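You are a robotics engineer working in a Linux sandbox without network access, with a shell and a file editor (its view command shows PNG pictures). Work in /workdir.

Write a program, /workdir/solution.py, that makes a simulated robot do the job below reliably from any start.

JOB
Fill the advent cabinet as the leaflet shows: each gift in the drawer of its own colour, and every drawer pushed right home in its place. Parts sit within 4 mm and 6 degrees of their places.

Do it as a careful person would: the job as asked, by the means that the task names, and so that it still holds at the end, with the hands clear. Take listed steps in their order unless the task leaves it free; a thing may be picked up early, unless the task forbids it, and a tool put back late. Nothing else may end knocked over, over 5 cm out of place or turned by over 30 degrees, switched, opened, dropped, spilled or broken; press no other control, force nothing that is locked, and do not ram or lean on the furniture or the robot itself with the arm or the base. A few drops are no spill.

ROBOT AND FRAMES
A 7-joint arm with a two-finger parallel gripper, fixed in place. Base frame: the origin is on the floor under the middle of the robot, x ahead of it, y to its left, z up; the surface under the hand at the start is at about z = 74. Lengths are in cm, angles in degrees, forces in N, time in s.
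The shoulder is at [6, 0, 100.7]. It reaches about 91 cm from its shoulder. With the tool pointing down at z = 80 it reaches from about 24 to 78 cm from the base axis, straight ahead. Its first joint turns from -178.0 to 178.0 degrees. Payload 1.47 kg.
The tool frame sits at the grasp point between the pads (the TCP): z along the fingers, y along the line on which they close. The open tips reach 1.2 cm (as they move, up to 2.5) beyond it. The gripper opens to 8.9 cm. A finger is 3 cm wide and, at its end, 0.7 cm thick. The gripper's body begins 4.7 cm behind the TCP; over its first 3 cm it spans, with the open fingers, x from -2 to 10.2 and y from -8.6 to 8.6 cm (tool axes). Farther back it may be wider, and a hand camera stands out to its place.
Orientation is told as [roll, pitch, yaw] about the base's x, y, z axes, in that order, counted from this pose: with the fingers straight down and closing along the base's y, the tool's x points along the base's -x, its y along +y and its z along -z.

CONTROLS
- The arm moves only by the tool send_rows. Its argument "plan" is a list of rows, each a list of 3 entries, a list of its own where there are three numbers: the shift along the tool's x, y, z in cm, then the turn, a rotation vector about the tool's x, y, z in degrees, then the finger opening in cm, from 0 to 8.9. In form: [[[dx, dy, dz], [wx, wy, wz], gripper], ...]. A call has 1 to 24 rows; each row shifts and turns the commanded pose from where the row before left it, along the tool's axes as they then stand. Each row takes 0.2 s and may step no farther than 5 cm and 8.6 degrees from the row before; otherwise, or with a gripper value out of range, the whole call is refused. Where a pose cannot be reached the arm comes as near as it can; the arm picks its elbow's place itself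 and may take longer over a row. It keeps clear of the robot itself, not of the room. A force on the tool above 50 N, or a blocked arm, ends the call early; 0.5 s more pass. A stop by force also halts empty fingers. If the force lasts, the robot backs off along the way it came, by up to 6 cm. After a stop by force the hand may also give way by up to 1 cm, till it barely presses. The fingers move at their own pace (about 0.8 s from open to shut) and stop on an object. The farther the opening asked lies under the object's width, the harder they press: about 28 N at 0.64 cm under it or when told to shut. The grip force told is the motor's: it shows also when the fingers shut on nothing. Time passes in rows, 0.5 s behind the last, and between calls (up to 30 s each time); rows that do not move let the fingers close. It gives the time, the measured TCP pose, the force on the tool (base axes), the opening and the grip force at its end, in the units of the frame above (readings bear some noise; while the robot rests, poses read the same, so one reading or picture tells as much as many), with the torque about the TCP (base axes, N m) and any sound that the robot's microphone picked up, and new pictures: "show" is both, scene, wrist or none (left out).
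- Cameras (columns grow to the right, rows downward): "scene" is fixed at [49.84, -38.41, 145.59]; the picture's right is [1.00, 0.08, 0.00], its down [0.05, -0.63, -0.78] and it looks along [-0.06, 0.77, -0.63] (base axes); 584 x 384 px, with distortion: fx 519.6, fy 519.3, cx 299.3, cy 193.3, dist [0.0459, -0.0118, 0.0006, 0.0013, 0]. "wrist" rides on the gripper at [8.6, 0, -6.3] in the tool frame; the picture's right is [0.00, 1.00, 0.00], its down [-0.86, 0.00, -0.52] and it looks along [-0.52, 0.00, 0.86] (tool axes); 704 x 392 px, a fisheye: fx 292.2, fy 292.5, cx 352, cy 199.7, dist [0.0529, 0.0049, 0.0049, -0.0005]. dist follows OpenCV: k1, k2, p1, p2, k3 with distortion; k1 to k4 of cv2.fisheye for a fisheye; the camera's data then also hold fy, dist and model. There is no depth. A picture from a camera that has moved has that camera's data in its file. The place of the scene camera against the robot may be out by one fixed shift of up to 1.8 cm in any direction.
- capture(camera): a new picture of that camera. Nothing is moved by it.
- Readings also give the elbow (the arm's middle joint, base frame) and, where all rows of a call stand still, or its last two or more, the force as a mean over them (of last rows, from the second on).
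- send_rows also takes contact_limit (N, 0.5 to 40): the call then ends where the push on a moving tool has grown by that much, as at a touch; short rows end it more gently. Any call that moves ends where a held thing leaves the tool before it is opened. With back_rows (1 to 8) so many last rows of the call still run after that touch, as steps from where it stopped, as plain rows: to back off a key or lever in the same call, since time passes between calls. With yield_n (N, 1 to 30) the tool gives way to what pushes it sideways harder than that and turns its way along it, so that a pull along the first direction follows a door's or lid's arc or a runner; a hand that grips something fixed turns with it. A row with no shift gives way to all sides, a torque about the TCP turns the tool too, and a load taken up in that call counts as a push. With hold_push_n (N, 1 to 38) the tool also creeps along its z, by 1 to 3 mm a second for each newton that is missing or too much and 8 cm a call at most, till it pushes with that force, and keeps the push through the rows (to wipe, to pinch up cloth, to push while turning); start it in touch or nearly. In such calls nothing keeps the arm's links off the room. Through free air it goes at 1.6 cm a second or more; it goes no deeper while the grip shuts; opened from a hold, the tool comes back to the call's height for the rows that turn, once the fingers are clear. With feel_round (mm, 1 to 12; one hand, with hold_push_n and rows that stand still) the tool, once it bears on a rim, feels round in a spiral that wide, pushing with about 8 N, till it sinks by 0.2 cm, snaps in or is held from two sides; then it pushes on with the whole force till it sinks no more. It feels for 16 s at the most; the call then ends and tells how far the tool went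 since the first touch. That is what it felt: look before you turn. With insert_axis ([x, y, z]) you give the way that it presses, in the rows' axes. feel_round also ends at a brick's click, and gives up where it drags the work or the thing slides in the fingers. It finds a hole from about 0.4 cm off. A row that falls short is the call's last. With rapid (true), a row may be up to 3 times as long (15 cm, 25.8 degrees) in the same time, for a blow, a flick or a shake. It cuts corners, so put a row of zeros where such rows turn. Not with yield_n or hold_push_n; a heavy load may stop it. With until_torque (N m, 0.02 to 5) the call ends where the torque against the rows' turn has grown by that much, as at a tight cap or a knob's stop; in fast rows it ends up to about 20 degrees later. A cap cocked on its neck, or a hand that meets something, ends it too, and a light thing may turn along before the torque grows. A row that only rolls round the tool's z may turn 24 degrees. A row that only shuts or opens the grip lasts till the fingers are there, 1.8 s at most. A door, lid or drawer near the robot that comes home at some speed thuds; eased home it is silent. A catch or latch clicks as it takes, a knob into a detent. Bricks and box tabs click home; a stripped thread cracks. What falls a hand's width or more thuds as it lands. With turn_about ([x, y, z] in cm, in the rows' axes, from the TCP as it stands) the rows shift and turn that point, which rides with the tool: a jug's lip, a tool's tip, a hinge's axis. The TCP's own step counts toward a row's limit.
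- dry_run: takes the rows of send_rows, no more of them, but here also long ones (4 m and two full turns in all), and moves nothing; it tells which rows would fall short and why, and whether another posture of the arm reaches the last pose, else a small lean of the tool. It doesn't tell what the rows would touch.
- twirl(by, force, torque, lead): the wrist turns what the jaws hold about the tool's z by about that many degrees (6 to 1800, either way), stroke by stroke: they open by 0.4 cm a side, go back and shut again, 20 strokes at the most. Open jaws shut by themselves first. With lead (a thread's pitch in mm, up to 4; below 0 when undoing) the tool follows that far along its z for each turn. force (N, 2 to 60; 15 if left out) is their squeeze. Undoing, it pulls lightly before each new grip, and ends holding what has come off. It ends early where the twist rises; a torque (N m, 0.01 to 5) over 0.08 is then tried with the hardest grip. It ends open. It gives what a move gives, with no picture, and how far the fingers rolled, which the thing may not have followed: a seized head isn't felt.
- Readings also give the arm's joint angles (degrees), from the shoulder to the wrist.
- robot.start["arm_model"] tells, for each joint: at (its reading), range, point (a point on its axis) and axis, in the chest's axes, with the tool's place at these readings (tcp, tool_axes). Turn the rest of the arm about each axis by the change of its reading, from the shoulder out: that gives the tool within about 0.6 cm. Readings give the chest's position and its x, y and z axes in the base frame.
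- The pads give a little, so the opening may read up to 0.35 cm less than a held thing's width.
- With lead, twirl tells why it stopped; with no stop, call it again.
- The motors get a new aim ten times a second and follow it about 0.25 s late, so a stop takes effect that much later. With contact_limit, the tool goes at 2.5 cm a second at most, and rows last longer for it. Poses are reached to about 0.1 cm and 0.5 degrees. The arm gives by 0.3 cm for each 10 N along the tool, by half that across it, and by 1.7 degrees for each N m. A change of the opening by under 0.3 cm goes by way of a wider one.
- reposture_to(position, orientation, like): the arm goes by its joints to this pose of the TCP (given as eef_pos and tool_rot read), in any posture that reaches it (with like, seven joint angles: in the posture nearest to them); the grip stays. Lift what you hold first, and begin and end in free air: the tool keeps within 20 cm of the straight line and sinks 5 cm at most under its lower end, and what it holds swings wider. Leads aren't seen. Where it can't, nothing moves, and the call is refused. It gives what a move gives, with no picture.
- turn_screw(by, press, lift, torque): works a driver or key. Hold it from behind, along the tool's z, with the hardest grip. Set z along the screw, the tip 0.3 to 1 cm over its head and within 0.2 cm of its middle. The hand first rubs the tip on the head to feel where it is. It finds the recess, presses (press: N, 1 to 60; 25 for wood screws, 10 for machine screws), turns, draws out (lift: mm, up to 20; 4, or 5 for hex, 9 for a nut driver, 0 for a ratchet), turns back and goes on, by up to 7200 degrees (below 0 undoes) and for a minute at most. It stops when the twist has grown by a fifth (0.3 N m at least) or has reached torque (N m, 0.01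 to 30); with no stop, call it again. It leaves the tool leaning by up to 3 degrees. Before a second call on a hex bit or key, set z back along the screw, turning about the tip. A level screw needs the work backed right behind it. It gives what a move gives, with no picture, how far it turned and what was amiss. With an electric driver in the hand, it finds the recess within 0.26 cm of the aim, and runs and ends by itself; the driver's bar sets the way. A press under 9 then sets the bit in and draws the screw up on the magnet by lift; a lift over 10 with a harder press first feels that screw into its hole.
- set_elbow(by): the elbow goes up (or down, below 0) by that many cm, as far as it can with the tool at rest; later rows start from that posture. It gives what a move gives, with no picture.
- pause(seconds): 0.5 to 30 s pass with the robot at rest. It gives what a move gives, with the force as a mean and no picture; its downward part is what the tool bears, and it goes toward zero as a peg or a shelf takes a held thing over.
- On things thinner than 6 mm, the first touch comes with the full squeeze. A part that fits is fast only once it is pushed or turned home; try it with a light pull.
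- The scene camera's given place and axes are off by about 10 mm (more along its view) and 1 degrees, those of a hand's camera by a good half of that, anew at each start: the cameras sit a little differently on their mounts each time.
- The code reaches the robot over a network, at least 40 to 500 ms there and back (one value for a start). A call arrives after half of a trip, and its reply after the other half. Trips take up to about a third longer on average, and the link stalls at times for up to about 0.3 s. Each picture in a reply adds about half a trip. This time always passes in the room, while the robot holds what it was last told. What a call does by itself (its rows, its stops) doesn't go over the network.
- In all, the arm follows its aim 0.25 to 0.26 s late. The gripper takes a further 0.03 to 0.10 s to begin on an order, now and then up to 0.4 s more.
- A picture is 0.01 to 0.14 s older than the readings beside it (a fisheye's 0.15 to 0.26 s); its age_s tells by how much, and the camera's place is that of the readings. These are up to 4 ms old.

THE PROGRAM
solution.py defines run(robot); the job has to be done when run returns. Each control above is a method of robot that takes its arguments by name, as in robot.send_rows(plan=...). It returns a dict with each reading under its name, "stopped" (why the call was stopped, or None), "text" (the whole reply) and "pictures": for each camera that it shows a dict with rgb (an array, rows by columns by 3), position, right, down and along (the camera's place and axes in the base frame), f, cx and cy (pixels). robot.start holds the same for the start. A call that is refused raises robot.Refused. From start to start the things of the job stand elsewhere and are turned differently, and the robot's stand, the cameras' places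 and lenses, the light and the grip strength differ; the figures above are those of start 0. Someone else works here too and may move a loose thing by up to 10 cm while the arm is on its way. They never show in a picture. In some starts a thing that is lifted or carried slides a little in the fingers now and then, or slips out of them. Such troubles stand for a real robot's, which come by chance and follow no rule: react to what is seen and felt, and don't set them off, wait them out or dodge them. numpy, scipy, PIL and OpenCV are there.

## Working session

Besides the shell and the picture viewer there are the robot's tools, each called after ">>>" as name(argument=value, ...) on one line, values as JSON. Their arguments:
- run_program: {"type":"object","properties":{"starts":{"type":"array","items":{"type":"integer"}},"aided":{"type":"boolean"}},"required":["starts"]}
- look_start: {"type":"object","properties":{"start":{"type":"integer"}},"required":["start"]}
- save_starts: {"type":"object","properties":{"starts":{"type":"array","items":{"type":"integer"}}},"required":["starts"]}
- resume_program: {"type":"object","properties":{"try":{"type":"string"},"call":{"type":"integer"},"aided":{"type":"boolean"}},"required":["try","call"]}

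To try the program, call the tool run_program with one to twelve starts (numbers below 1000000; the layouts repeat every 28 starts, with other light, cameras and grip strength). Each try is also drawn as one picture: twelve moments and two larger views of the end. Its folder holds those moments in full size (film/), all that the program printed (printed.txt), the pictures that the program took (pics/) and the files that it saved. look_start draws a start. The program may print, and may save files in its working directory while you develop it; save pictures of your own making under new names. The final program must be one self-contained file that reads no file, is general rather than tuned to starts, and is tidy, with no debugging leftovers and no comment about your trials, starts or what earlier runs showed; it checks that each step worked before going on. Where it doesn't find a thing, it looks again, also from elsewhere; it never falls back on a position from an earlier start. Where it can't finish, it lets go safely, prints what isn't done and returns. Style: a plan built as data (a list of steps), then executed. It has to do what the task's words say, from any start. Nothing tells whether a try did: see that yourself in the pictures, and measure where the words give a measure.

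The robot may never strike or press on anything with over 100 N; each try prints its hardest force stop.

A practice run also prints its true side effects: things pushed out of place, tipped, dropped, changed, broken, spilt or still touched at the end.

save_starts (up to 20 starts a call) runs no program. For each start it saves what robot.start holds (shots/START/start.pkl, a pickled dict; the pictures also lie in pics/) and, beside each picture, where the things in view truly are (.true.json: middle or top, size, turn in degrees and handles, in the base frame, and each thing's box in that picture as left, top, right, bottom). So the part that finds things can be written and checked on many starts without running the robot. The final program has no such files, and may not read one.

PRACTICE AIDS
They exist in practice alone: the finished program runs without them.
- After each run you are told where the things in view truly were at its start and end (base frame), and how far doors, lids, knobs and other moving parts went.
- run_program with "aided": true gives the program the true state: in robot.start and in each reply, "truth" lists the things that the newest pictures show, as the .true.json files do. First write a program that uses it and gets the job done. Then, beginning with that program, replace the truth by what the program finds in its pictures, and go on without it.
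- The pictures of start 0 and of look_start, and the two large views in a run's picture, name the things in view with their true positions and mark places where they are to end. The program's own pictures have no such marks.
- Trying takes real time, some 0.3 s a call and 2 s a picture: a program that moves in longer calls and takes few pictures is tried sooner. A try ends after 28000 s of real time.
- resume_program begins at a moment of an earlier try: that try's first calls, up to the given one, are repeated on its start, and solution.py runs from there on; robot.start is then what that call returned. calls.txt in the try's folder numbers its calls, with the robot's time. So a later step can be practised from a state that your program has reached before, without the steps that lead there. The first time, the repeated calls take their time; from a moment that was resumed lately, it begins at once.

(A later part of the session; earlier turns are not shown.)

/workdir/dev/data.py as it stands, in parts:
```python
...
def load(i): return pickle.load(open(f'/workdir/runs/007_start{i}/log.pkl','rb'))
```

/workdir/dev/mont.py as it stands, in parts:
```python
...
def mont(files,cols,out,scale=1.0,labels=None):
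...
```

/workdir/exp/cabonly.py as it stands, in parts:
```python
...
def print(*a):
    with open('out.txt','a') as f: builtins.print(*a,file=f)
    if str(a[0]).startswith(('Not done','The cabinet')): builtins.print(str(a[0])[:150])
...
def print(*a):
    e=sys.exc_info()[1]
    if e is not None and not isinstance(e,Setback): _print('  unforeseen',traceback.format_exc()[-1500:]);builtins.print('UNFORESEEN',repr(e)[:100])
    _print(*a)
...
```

View /tmp/v1.png

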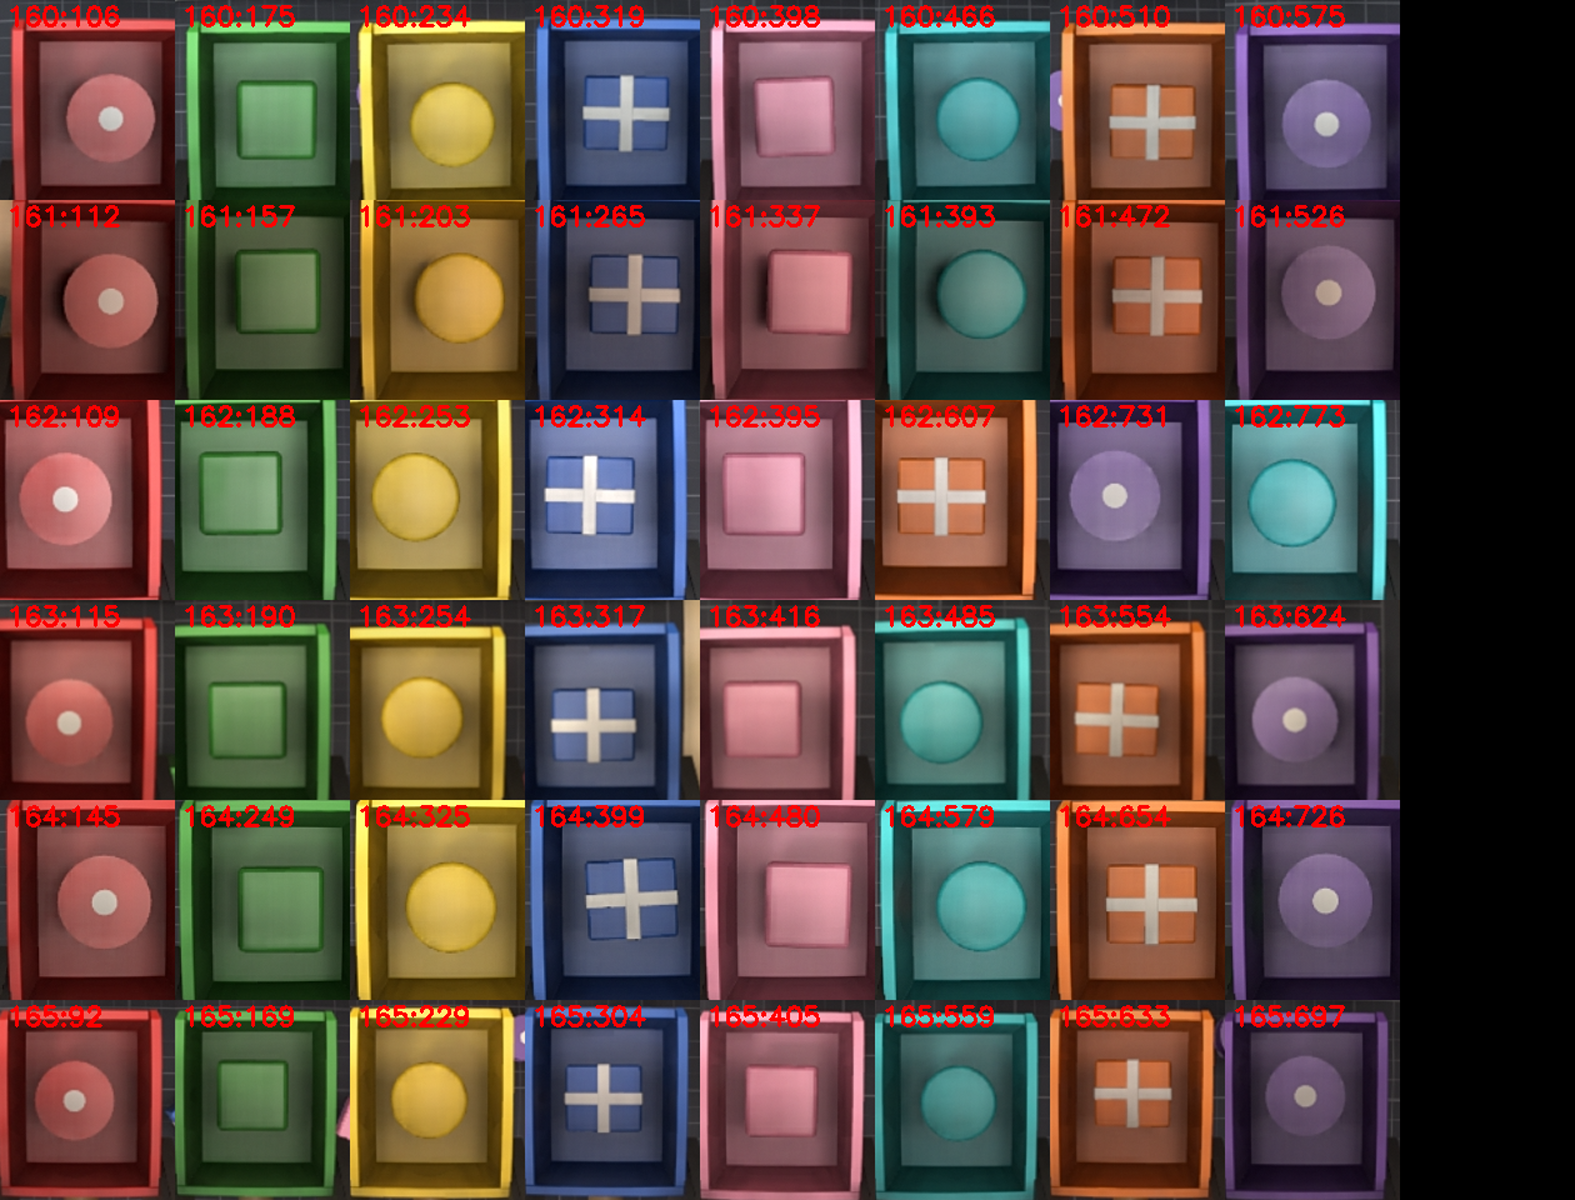

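View /tmp/v2.png

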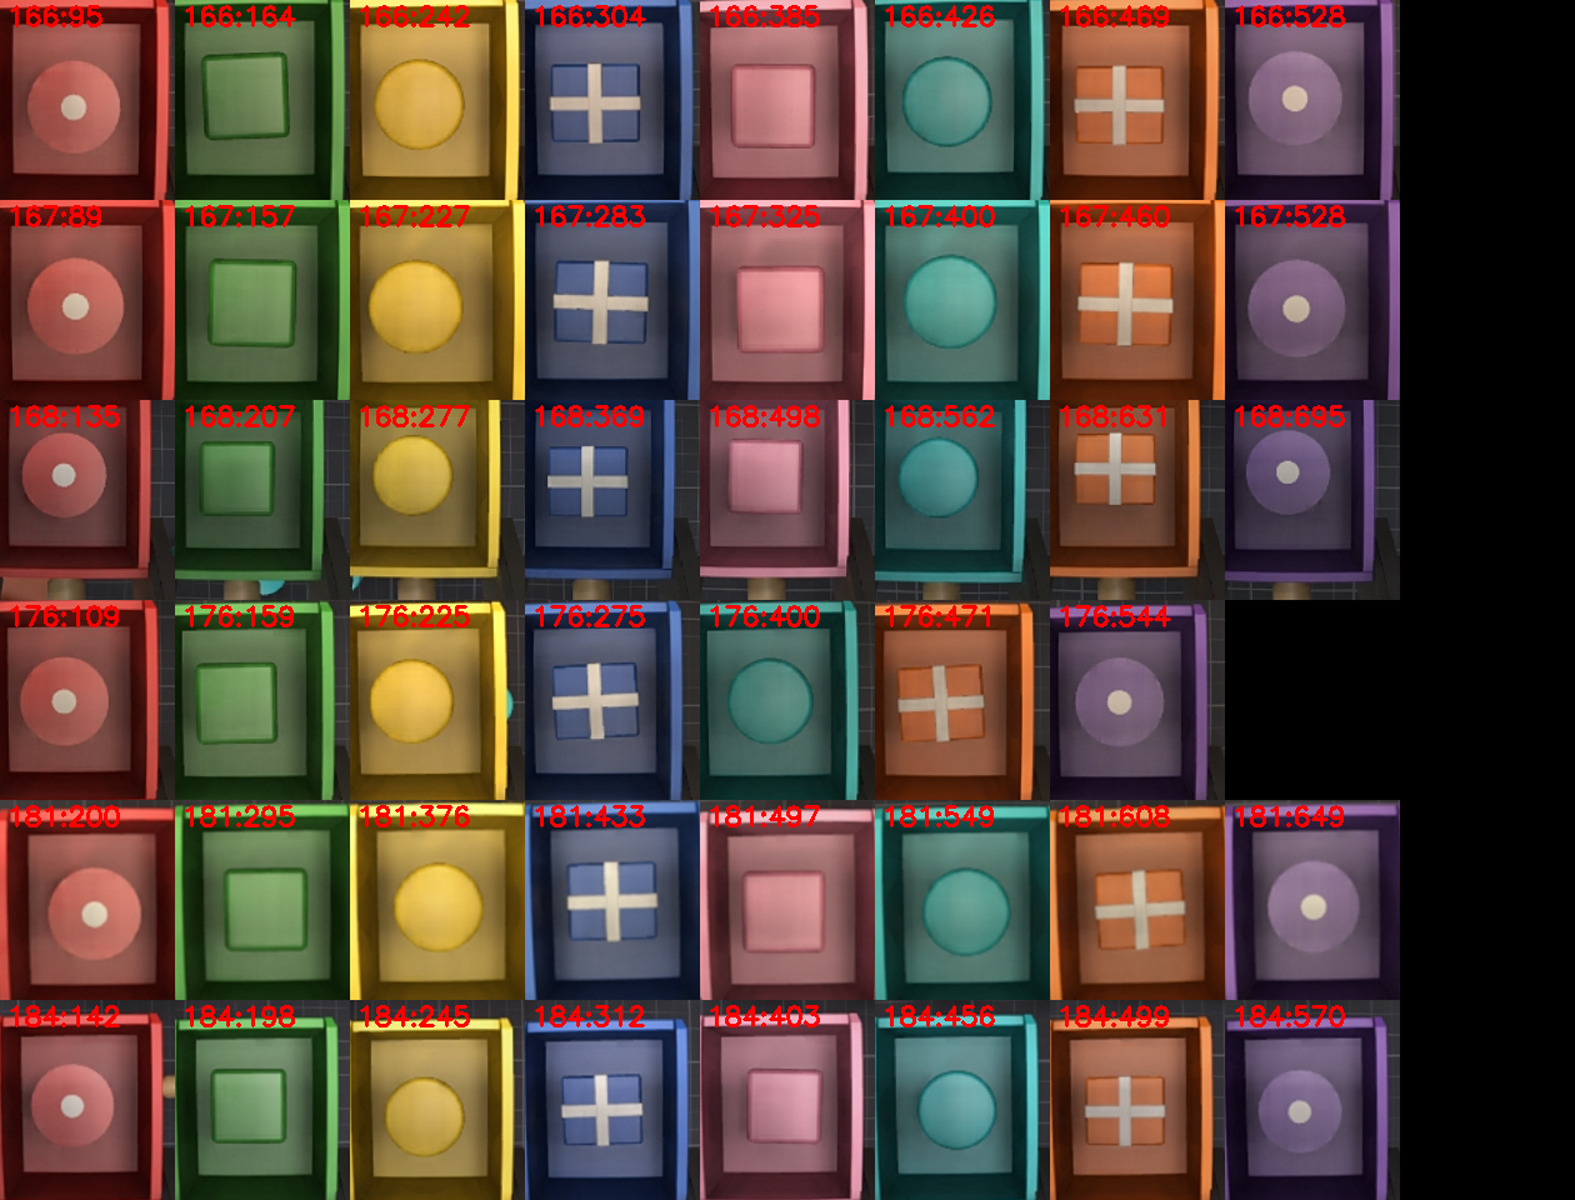

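```bash
cd /workdir/dev && cat mont.py && python - <<'E'
import json,glob
for f in sorted(glob.glob('/workdir/runs/045_start176/pics/*_wrist.json')):
    n=int(f.split('/')[-1].split('_')[0])
    if 300<n<360:
        j=json.load(open(f));print(n,[round(x,1) for x in j['position']],round(j['along'][2],2))
print([int(f.split('/')[-1].split('_')[0]) for f in sorted(glob.glob('/workdir/runs/045_start162/pics/*_wrist.json')) if 420<int(f.split('/')[-1].split('_')[0])<580])
E
sed -n 425,445p ../runs/045_start162/calls.txt | cut -c1-200
```

```text
import cv2,numpy as np,sys
def mont(files,cols,out,scale=1.0,labels=None):
    ims=[cv2.imread(f) if isinstance(f,str) else f for f in files]
    h=max(i.shape[0] for i in ims);w=max(i.shape[1] for i in ims)
    rows=(len(ims)+cols-1)//cols
    M=np.zeros((rows*h,cols*w,3),np.uint8)
    for k,i in enumerate(ims):
        i=i.copy()
        if labels: cv2.putText(i,str(labels[k]),(5,20),0,0.7,(0,0,255),2)
        M[k//cols*h:k//cols*h+i.shape[0],k%cols*w:k%cols*w+i.shape[1]]=i
    if scale!=1: M=cv2.resize(M,None,fx=scale,fy=scale,interpolation=cv2.INTER_AREA if scale<1 else cv2.INTER_CUBIC)
    cv2.imwrite(out,M)
306 [51.1, 26.5, 92.1] -0.86
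312 [64.9, -0.6, 93.8] -0.85
321 [57.8, 4.6, 94.9] -1.0
323 [57.9, 4.6, 94.9] -1.0
328 [59.3, 5.9, 89.6] -1.0
331 [44.1, 35.2, 91.0] -1.0
345 [44.5, 35.8, 91.7] -1.0
350 [32.0, 66.7, 92.0] -0.86
352 [38.1, 69.3, 94.0] -0.86
[426, 439, 446, 455, 463, 471, 473, 478, 484, 488, 497, 500, 510, 513, 521, 524, 526, 535, 542, 545, 548, 551, 564, 567, 572, 574]
425 836.2 s send_rows
426 837.0 s send_rows
427 839.6 s send_rows
428 841.2 s send_rows
429 844.6 s send_rows
430 845.8 s send_rows
431 846.5 s send_rows
432 848.0 s set_elbow
433 849.3 s send_rows
434 853.1 s send_rows
435 853.9 s send_rows
436 856.1 s set_elbow
437 857.2 s send_rows
438 861.4 s send_rows
439 863.3 s send_rows
440 864.6 s send_rows
441 866.1 s send_rows
442 870.0 s send_rows
443 871.1 s send_rows
444 871.9 s send_rows
445 873.5 s send_rows
```

```bash
cd /workdir && cat src/f_world.py src/d_search.py
```

```text
# ---------------------------------------------------------------- what is where

class World:
    """The things on the table, as far as the pictures have shown them. A thing without a pose is missing."""

    def __init__(self, arm):
        self.arm, self.camera = arm, Camera()
        self.table = Thing("table", TABLE, T=pose(Z * TABLE_Z))
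        self.board, self.leaflet = Thing("board", BOARD), Thing("leaflet", LEAFLET)
        self.cabinet = Thing("cabinet", CABINET)
        self.drawers = {c: Thing(f"{c} drawer", DRAWER, c) for c, _, _, _ in LEAFLET_STEPS}
        self.gifts = {c: Thing(f"{c} gift", shape, c) for c, shape, _, _ in LEAFLET_STEPS}
        self.parts = [*self.drawers.values(), *self.gifts.values()]
        self.things = [self.board, self.cabinet, self.leaflet, *self.parts]

    def known(self):
        """The things found, but for the board that lies under them."""
        return [t for t in self.things[1:] if t.pose is not None]

    def besides(self, thing):
        """The things found, but for this one and what it holds."""
        return [t for t in self.known() if t is not thing and t.holder is not thing and not t.is_packed]

    def missing(self):
        return [t for t in self.things if t.offset is None]

    def loose(self):
        return [t for t in self.parts if t.holder is None and t.pose is not None]

    def picture(self):
        self.arm.rest(show="wrist")
        return View(self.arm.reading["pictures"]["wrist"], self.camera, self.arm.pose, self.arm.opening)

    def calibrate(self, things, views, reaches):
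        """Learn the camera's place from things that are known to stand flat."""
        fit(things, views, self.known(), reaches, [FLAT] * len(things), self.camera)
        for view in views:
            view.mask_fingers()

    def find(self, thing, views):
        """Search the views for a thing; it gets a pose only if they show it well."""
        others = self.besides(thing)
        if thing is self.board:
            poses = likely_poses(BOARD, views, [], TABLE_Z, range(0, 180, 3), 1)
            score, T = best_fit(thing, poses, views, [], FLAT)
            found = score > 0.25
        elif thing is self.leaflet:
            facing = heading(self.board.place) - 90 + np.arange(-60, 61, 3)
            poses = likely_poses(LEAFLET, views, [t for t in others if t is self.cabinet], TABLE_Z, facing, 3)
            score, T = best_fit(thing, poses, views, others, FLAT)
            found = score > 0.4
        elif thing is self.cabinet:
            poses = likely_poses(CABINET, views, [], BOARD_Z, range(0, 360, 3), 2)
            poses += [T @ pose(Y * (PLINTH[1] - 2 * PLINTH_LIP), turn(Z, 180)) for T in poses]
            score, T = best_fit(thing, poses, views, others, ANY_WAY)
            found = score > 0.68
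        else:
            return self.find_part(thing, views)
        thing.pose = T if found else None
        return found

    def find_part(self, part, views):
        """Work out how a loose part lies: where its colour shows best or, on less evidence, where it was."""
        others, options = self.besides(part), []
        blob, fill = find_blob(part, views, others)
        places = [blob] if fill > (0.4 if part.shape is DRAWER else 0.08) else []
        if part.pose is not None and not (places and np.linalg.norm(blob - part.place[:2]) < 0.5):
            places.append(part.place)
        for place in places:
            guess = part.at(pose((*place[:2], BOARD_Z + 1)))
            remoteness = {v: np.linalg.norm(v.eye - guess.place) / (overlap(guess, [v], others).seen + 1e-3) for v in views}
            best = sorted(views, key=remoteness.get)[:4]
            score, T = find_rest(part, place, best, others, self.board)
            is_new = part.pose is None or np.linalg.norm(T[:3, 3] - part.place) > 2.5
            boxed = any(t.shape is DRAWER and DRAWER.hull.distance(apply(inverse(t.pose), T[:3, 3])) < -0.5 for t in others)
            # A patch of its colour beyond the table's edge can pass for the part, and vanishes as the hand comes near.
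            mirage = is_new and sum(np.linalg.norm(T[:3, 3] - lost) < 2.5 for lost in part.lost_at) > 1
            shows = score > 0.4 + 0.1 * is_new and overlap(part.at(T), best, others).seen > 0.5 + 0.25 * is_new
            if shows and not boxed and not mirage:
                options.append((score - 0.1 * is_new, T, best))
        if options:
            _, T, best = max(options, key=lambda o: o[0])
            orient = {DRAWER: orient_drawer, REEL: orient_gift, PARCEL: orient_gift}.get(part.shape)
            part.put(orient(part.at(T), best, others, part.pose) if orient else T)
        return bool(options)

    def review(self, view):
        """Search a view for the parts that it doesn't show as expected; those that aren't in it are missing."""
        for part in self.loose():
            if np.linalg.norm(part.place - view.eye) < 45 and not part.is_base_up:
                cover, _, _, seen = overlap(part, [view], self.besides(part))
                if seen > 0.8 and cover < (0.5 if part.shape is DRAWER else 0.25):
                    if not self.find(part, [view]) and cover < 0.15:
                        part.lose()

    def follow_cabinet(self, view):
        """Correct the cabinet's place from a near view; it is missing if the view doesn't show it there.

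        It may have been pushed back a little, as a whole or at one end.
        """
        cabinet, before, options = self.cabinet, self.cabinet.pose, []
        for back, angle in ((0, 0), (0.5, 3), (0.5, -3), (0.7, 0)):
            cabinet.pose = before @ pose(Y * back, turn(Z, angle))
            fit([cabinet], [view], self.known(), [14, 8, 5, 3, 3], [FLAT])
            options.append((edge_support(cabinet, [view], self.known(), tolerance=2), cabinet.pose))
            if options[-1][0] > 0.77:
                break
        support, cabinet.pose = max(options, key=lambda o: o[0])
        if support < 0.55:
            cabinet.lose()

    def follow_load(self, load, view):
        """Find how a held part sits in the fingers. Gives how far it has slid, and by what angle it has turned."""
        before, closing, others = load.pose, self.arm.pose[:3, 1], self.besides(load)
        ray = unit(load.place - view.eye)
        twists = [[*closing, 0, 0, 0], [*np.cross(closing, ray), 0, 0, 0]]
        if load.shape is DRAWER:
            twists += [[*ray, 0, 0, 0], [0, 0, 0, *closing]]

        def fitted(sunk):
            part = load.at(shifted(before, -Z * sunk))
            fit([part], [view], others, [16, 10], [np.transpose(twists[:2])])
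            fit([part], [view], others, [8, 5, 3, 3], [np.transpose(twists)])
            if apart(part.pose, before)[1] < 6:
                # Seen from above, so small a turn can't be told from rounded edges.
                part.pose = pose(part.place, before[:3, :3])
                fit([part], [view], others, [4, 3], [np.transpose(twists[:3])])
            return likeness(part, [view], others) + 0.03 * (sunk == 0), part.pose

        load.pose = max(map(fitted, (0, 1, 2) if load.shape is DRAWER else (0,)), key=lambda o: o[0])[1]
        return np.linalg.norm(np.cross(load.place - before[:3, 3], closing)), apart(load.pose, before)[1]

    def follow_gift(self, colour, view):
        """Find a gift in its drawer. Gives False if the view doesn't show it upright there."""
        gift, drawer = self.gifts[colour], self.drawers[colour]
        T, score = find_seat(gift, drawer, view)
        stands = score > 0.65 and top_mark(gift.shape, drawer.pose @ T @ pose(Z * gift.shape.high[2]), view) >= 0
        if stands:
            gift.put(drawer.pose @ T, drawer)
        return stands

    def follow_drawer(self, drawer, home, view):
        """Find how far out of its cell a drawer stands. Gives False if the view doesn't show it there."""
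        along, others = np.r_[self.cabinet.pose[:3, 1], 0, 0, 0][:, None], self.besides(drawer)
        options = [drawer.at(self.cabinet.pose @ home @ pose(-Y * out)) for out in (0, 0.6, 1.2, 1.8)]
        for option in options:
            fit([option], [view], others, [14, 8, 4, 3], [along])
        best = max(options, key=lambda option: likeness(option, [view], others))
        is_there = overlap(best, [view], others).cover > 0.5
        if is_there:
            drawer.put(best.pose, self.cabinet)
        return is_there


# ---------------------------------------------------------------- searching the table

GRID_STEP, GRID_HALF, GRID_MIDDLE = 0.5, 160, np.array([40.0, 35.0])
GRID = np.dstack(np.meshgrid(*[np.arange(-GRID_HALF, GRID_HALF + 1) * GRID_STEP] * 2)) + GRID_MIDDLE


def votes(colour, z, views, covering, within=np.inf):
    """For each place of the grid at one height, the share of the views within a distance that show a colour there."""
    points = np.dstack([GRID, np.full(GRID.shape[:2], z)])
    total, count = 0, 0.1
    for view in views:
        pixels, distance = view.project(points), np.linalg.norm(points - view.eye, axis=2)
        seen = lookup(view.clear_of(covering), pixels) * (35 / distance) ** 2 * (distance < within)
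        total, count = total + seen * lookup(view.paint(colour), pixels), count + seen
    return (total / count).astype(np.float32)


def rim(colour, z, x, y, bands):
    """Signs along the four sides of a rectangle; a band is its distance outward from and to, and its weight."""
    return [(colour, z, [(x, (y[0] - b, y[0] - a), w) for a, b, w in bands]),
            (colour, z, [(x, (y[1] + a, y[1] + b), w) for a, b, w in bands]),
            (colour, z, [((x[0] - b, x[0] - a), y, w) for a, b, w in bands]),
            (colour, z, [((x[1] + a, x[1] + b), y, w) for a, b, w in bands])]


# A large thing is told by signs: a colour at a height, and weighted patches where it should or shouldn't be.
SIGNS = {
    BOARD: rim("dark", TABLE_Z + 0.9, both(BOARD_SIZE[0] / 2), both(BOARD_SIZE[1] / 2), [(-4, 0, 1), (0, 4, -1)]),
    CABINET: rim("white", BOARD_Z + 1.8, both(PLINTH[0] / 2), (0, PLINTH[1]), [(-3, -1.5, -0.6), (-1, 1, 1), (2, 4, -0.6)])
    + [("wood", BOARD_Z + 9, [(both(9), (1, 5), 0.5)])],
    LEAFLET: [("white", TABLE_Z + 1, [(both(20), (0.5, 3), 1), (both(20), (-4, -1), -1)]),
              ("white", TABLE_Z + 1, [((-20, -17), (0.5, 6), 1), ((-25, -22), (0.5, 6), -1)]),
              ("white", TABLE_Z + 1, [((17, 20), (0.5, 6), 1), ((22, 25), (0.5, 6), -1)]),
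              ("print", TABLE_Z + 12, [(both(20), (3, 9), 3)])]}


def likely_poses(shape, views, others, z, yaws, count):
    """Upright poses at which the signs of a large thing are best met."""
    maps = {key: votes(*key, views, others) for key in {sign[:2] for sign in SIGNS[shape]}}
    size, found = GRID.shape[:2], []
    for yaw in yaws:
        spin = cv2.getRotationMatrix2D((GRID_HALF, GRID_HALF), yaw, 1)
        sums = {key: np.pad(cv2.integral(cv2.warpAffine(m, spin, size), sdepth=cv2.CV_32F), 80, "edge")
                for key, m in maps.items()}
        score = 0
        for colour, height, patches in SIGNS[shape]:
            contrast = 0
            for x, y, weight in patches:
                (x0, x1), (y0, y1) = (np.array([x, y]) / GRID_STEP).round().astype(int) + [80, 81]
                a, b, c, d = (sums[colour, height][j:j + size[0], i:i + size[1]] for j in (y0, y1) for i in (x0, x1))
                contrast = contrast + (a - b - c + d) * np.float32(weight / ((x1 - x0) * (y1 - y0)))
            score = score + np.sqrt(contrast.clip(0) + 0.03)
        offset = GRID.reshape(-1, 2)[score.argmax()] - GRID_MIDDLE
        found.append((score.max(), pose((*GRID_MIDDLE, z), turn(Z, yaw)) @ pose((*offset, 0))))
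    poses = []
    for _, T in sorted(found, key=lambda f: -f[0]):
        if all(distance > 3 or angle > 15 for distance, angle in (apart(T, other) for other in poses)):
            poses.append(T)
    return poses[:count]


def best_fit(thing, poses, views, others, freedom):
    """Fit a large thing from each of the poses. Gives the share of its edges seen at the best, and that pose."""
    options = [thing.at(T) for T in poses]
    for option in options:
        fit([option], views, others, [9, 6], [FLAT])
        fit([option], views, others, [6, 4], [freedom])
    return max(((edge_support(o, views, others), o.pose) for o in options), key=lambda o: o[0])


def find_blob(part, views, others):
    """Where the views best agree on a patch of a part's colour and size, and how well it is filled."""
    covering = [t for t in others if t.shape in (CABINET, LEAFLET) or t.colour == part.colour]
    seen = votes(part.paint, BOARD_Z - 0.2 + part.shape.high[2], views, covering, 56)
    fill = cv2.GaussianBlur(seen, (0, 0), 3.2 if part.shape is DRAWER else 1.4)
    if part.shape is not DRAWER:
        fill -= 0.7 * cv2.GaussianBlur(seen, (0, 0), 4.5)
    return GRID.reshape(-1, 2)[fill.argmax()], fill.max()


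def board_margin(board, points):
    """How far points lie inside the board's outline, seen from above."""
    return (np.array(BOARD_SIZE[:2]) / 2 - np.abs(apply(inverse(board.pose), points)[..., :2])).min(-1)


def likeness(part, views, others):
    """A score for a part's pose: about 1 where the views show it just so."""
    cover, trim, stray, _ = overlap(part, views, others)
    if part.is_base_up:
        # Only a strip of its paint shows, and that lies in the shade.
        return 0.5 * np.sqrt(cover) + 0.5 * edge_support(part, views, others, (OUTLINE, TRIM)) + 0.3 * (trim - stray)
    return 0.7 * cover + 0.3 * edge_support(part, views, others, (OUTLINE, CREASES)) + 0.1 * (trim - stray)


def upward_axis(part):
    """The axis of a part that would point up if it lay level."""
    up = part.pose[2, :3]
    if part.shape in (REEL, POT) and abs(up[2]) < 0.7:
        return unit(up * (1, 1, 0))
    return np.eye(3)[np.abs(up).argmax()] * np.sign(up[np.abs(up).argmax()])


def levelled(part):
    """A part's axes as they would be if it lay level."""
    return align(part.pose[:3, :3] @ upward_axis(part), Z) @ part.pose[:3, :3]


def lean_on(board, part):
    """Stand a part on the table where it is, tipped outward just enough to clear the board's edge."""
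    margin = board_margin(board, part.place)
    inward = unit(np.array([board_margin(board, part.place + 0.1 * axis) - margin for axis in (X, Y, Z)]))
    R = levelled(part)
    # Seen along the edge, corners are complex numbers; a line through the edge must pass under all of them.
    corners = part.shape.corners @ R.T @ (inward + 1j * Z) * np.exp(1j * np.radians(np.arange(42)))[:, None]
    corners += margin - 1j * (corners.imag.min(1, keepdims=True) + BOARD_SIZE[2])
    gaps = np.multiply.outer(np.exp(-1j * np.radians(np.arange(0, 91, 2))), corners).imag.min(2).max(0)
    angle = np.flatnonzero(gaps < -0.03).max(initial=-1) + 1
    part.pose = standing(part.shape, part.place, turn(np.cross(inward, Z), angle) @ R, TABLE_Z)


Guess = namedtuple("Guess", "part leans doubt")


def ways_to_lie(part, place, board):
    """The poses in which a part may lie at a place: on the board, beside it, or leaning on its edge.

    Each comes with a doubt that is the greater the rarer such a pose is.
    """
    shape, margin = part.shape, board_margin(board, np.array([*place[:2], BOARD_Z]))
    floors = [z for z, possible in ((BOARD_Z, margin > -0.6), (TABLE_Z, margin < 0.6 - shape.high[0])) if possible]
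    for up, period in RESTS[shape]:
        for yaw in range(0, period, 30 if period < 360 else 45):
            R, doubt = turn(Z, yaw) @ align(up, Z), 0.0 if up is Z else 0.04
            for floor in floors:
                yield Guess(part.at(standing(shape, place, R, floor)), False, doubt)
            if -shape.radius - 0.3 < margin < 0.8:
                yield Guess(part.at(standing(shape, place, R, TABLE_Z)), True, doubt)


def find_rest(part, place, views, others, board):
    """How a part lies near a place, and the score of that pose. The pose that it was known in has a head start."""
    def refine(guess, some_views, reaches):
        for reach in reaches:
            if guess.leans:
                lean_on(board, guess.part)
            fit([guess.part], some_views, others, [reach], [FLAT])

    def score(guess):
        """A part that seems to lie flat against the board's edge more likely leans on it."""
        margins = board_margin(board, apply(guess.part.pose, part.shape.corners))
        against = guess.part.bottom < BOARD_Z - 0.1 and is_level(guess.part) and margins.max() > -0.4
        return likeness(guess.part, views, others) - guess.doubt - 0.06 * against

    guesses = []
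    for up in (Z, -Z) if part.shape in (POT, CUBE) else (Z,):
        first = part.at(standing(part.shape, place, align(up, Z), BOARD_Z - 0.2))
        centre_on_colour(first, views[:2], others)
        guesses += [g for g in ways_to_lie(part, first.place, board) if g.part.is_base_up == first.is_base_up]
    for guess in guesses:
        refine(guess, views[:2], [max(5, round(0.6 * views[0].focal[0] / np.linalg.norm(first.place - views[0].eye))), 5])
    guesses = sorted(guesses, key=lambda g: g.doubt - np.dot(overlap(g.part, views[:2], others), (1, 0.1, -0.1, 0)))[:6]
    if part.pose is not None and np.linalg.norm(part.place - guesses[0].part.place) < 1.5:
        guesses.append(Guess(part.at(part.pose), not is_level(part), -0.03))
    for guess in guesses:
        refine(guess, views, [6, 4, 3])
    return max(((score(guess), guess.part.pose) for guess in guesses), key=lambda o: o[0])


def is_level(part):
    """Whether a part lies flat on one of its faces or, if it is round, on its side."""
    up = np.abs(part.pose[2, :3])
    return up.max() > 0.9998 or part.shape in (REEL, POT) and up[2] < 0.02


def orient_drawer(drawer, views, others, known):
    """Of a drawer's four poses with the same silhouette, the one whose knob and hollow the views show."""
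    def score(option):
        _, trim, stray, _ = overlap(option, views, others)
        knob, creases = (edges_shown(option, views, others, kind, 1.4) ** 2 - 0.33 for kind in (TRIM, CREASES))
        return (trim - 4 * stray + (0.2 * knob.sum() + 0.05 * creases.sum()) / len(views)
                + 0.3 * (option.tilt < 45) + 0.3 * (known is not None and apart(option.pose, known)[1] < 20))

    return max((drawer.at(drawer.pose @ pose(R=R)) for R in (np.eye(3), turn(X, 180), turn(Y, 180), turn(Z, 180))),
               key=score).pose


def top_mark(shape, face, view):
    """1 if a view shows a face to be a gift's top, -1 if it shows the underside, 0 if it can't tell.

    A reel has a white dot on its top and a pot a white base; on a parcel's underside the ribbon is patchy.
    """
    def sample(layer, points):
        return lookup(np.ascontiguousarray(layer), view.project(apply(face, points)))

    sight = apply(inverse(face), view.eye)
    if shape is CUBE or np.linalg.norm(sight) > 25 or unit(sight)[2] < (0.4 if shape is REEL else 0.8):
        return 0
    if shape is POT:
        return 1 if np.median(sample(view.hsv[..., 1], 0.6 * DISC)) > 0.2 else -1
    if shape is REEL:
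        ring = np.array([turn(Z, a) @ X for a in range(0, 360, 30)])
        dot, flange = (sample(view.rgb[..., 1], 0.3 * DISC[::7, None] + r * ring).mean(1) + 0.03 for r in (0.15, 0.7))
        return 1 if (dot / flange).max() > 1.15 else -1
    arm = np.dstack(np.meshgrid(np.linspace(-0.3, 0.3, 13), np.linspace(0.3, 0.8, 8), 0))
    ribbon = sample(view.hsv[..., 1], [arm @ turn(Z, a) for a in range(0, 360, 90)]).min(2)
    paper = np.median(sample(view.hsv[..., 1], list(itertools.product(both(0.65), both(0.65), [0]))))
    return -1 if np.percentile(ribbon, 90) - ribbon.min() > 0.16 * (paper - ribbon.min() + 0.05) else 0


def orient_gift(gift, views, others, known):
    """Of a reel's or a parcel's two poses with the same silhouette, the one that has its top right."""
    def score(T):
        face = T @ pose(Z * gift.shape.high[2])
        corners = apply(face, 0.8 * np.array([X, Y, -X, -Y]))
        marks = [top_mark(gift.shape, face, view) for view in views
                 if lookup(view.clear, view.project(corners)).min() > 0.9 and not hidden(view.eye, corners, others).any()]
        return sum(marks) + 0.05 * T[2, 2] + (0 if known is None else 0.1 * T[:3, 2] @ known[:3, 2])

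    return max((gift.pose, gift.pose @ pose(R=turn(X, 180))), key=score)


def find_seat(gift, drawer, view):
    """Where a view from above shows a gift's top, brighter than the drawer's floor, and how well: up to 1."""
    shape, top = gift.shape, gift.shape.solids[0]
    rim = np.array([edge for edge in top.edges(0.3) if edge[0, 2] > top.corners[:, 2].max() - 0.01])
    inward = -(rim[:, 2] + rim[:, 3]) * (1, 1, 0)
    bevel = {REEL: 0.0, CUBE: 0.17}.get(shape, 0.12)
    rings = rim[:, 0] + np.multiply.outer(bevel + np.array([-0.08, 0.12, 0.32]), inward)
    sides = np.array([inward @ side > 0.6 for side in (X, Y, -X, -Y)]).T
    if shape is PARCEL:
        ribbon = [[turn(Z, a) @ (0.7, aside, shape.high[2]) for a in range(0, 360, 90)] for aside in (-0.45, 0, 0.45)]
        rings, sides = np.hstack([rings, ribbon]), block_diag(sides, np.eye(4))
    light = np.log(cv2.GaussianBlur(view.rgb.mean(2), (0, 0), 0.6) + 0.02)

    def best(xs, ys, yaws):
        places, found = np.array(list(itertools.product(xs, ys, [0]))), []
        for yaw in [0] if shape in (REEL, POT) else yaws:
            points = apply(drawer.pose, apply(seat(gift, yaw=yaw), rings)[:, None] + places[:, None])
            outer, middle, inner = lookup(light, view.project(points))
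            contrast = np.tanh((2 * middle - outer - inner) / 0.15) @ sides / sides.sum(0)
            score = (contrast.mean(1) + contrast.min(1)) / 2
            found.append((score.max(), *places[score.argmax(), :2], yaw))
        return max(found)

    room = DRAWER_SIZE[:2] / 2 - DRAWER_WALL - shape.high[:2] + 0.1
    _, x, y, yaw = best(np.arange(*both(room[0]), 0.06), np.arange(*both(room[1]), 0.06), range(-42, 46, 6))
    near = np.linspace(-1, 1, 9)
    score, x, y, yaw = best(x + 0.12 * near, y + 0.12 * near, yaw + 4 * near)
    return seat(gift, x, y, yaw), score
```

```bash
cd /workdir/dev && python - <<'E'
from mont import mont
ns=[446,455,463,471,473,478,484,488,497,500,510,513,521,524,526,535,542,545,548,551]
fs=[f'/workdir/runs/045_start162/pics/{n}_wrist.png' for n in ns]+['/workdir/runs/045_start176/pics/345_wrist.png']
mont(fs,4,'/tmp/v.png',0.62,ns+['176:345'])
E
```

```text
(no output)
```

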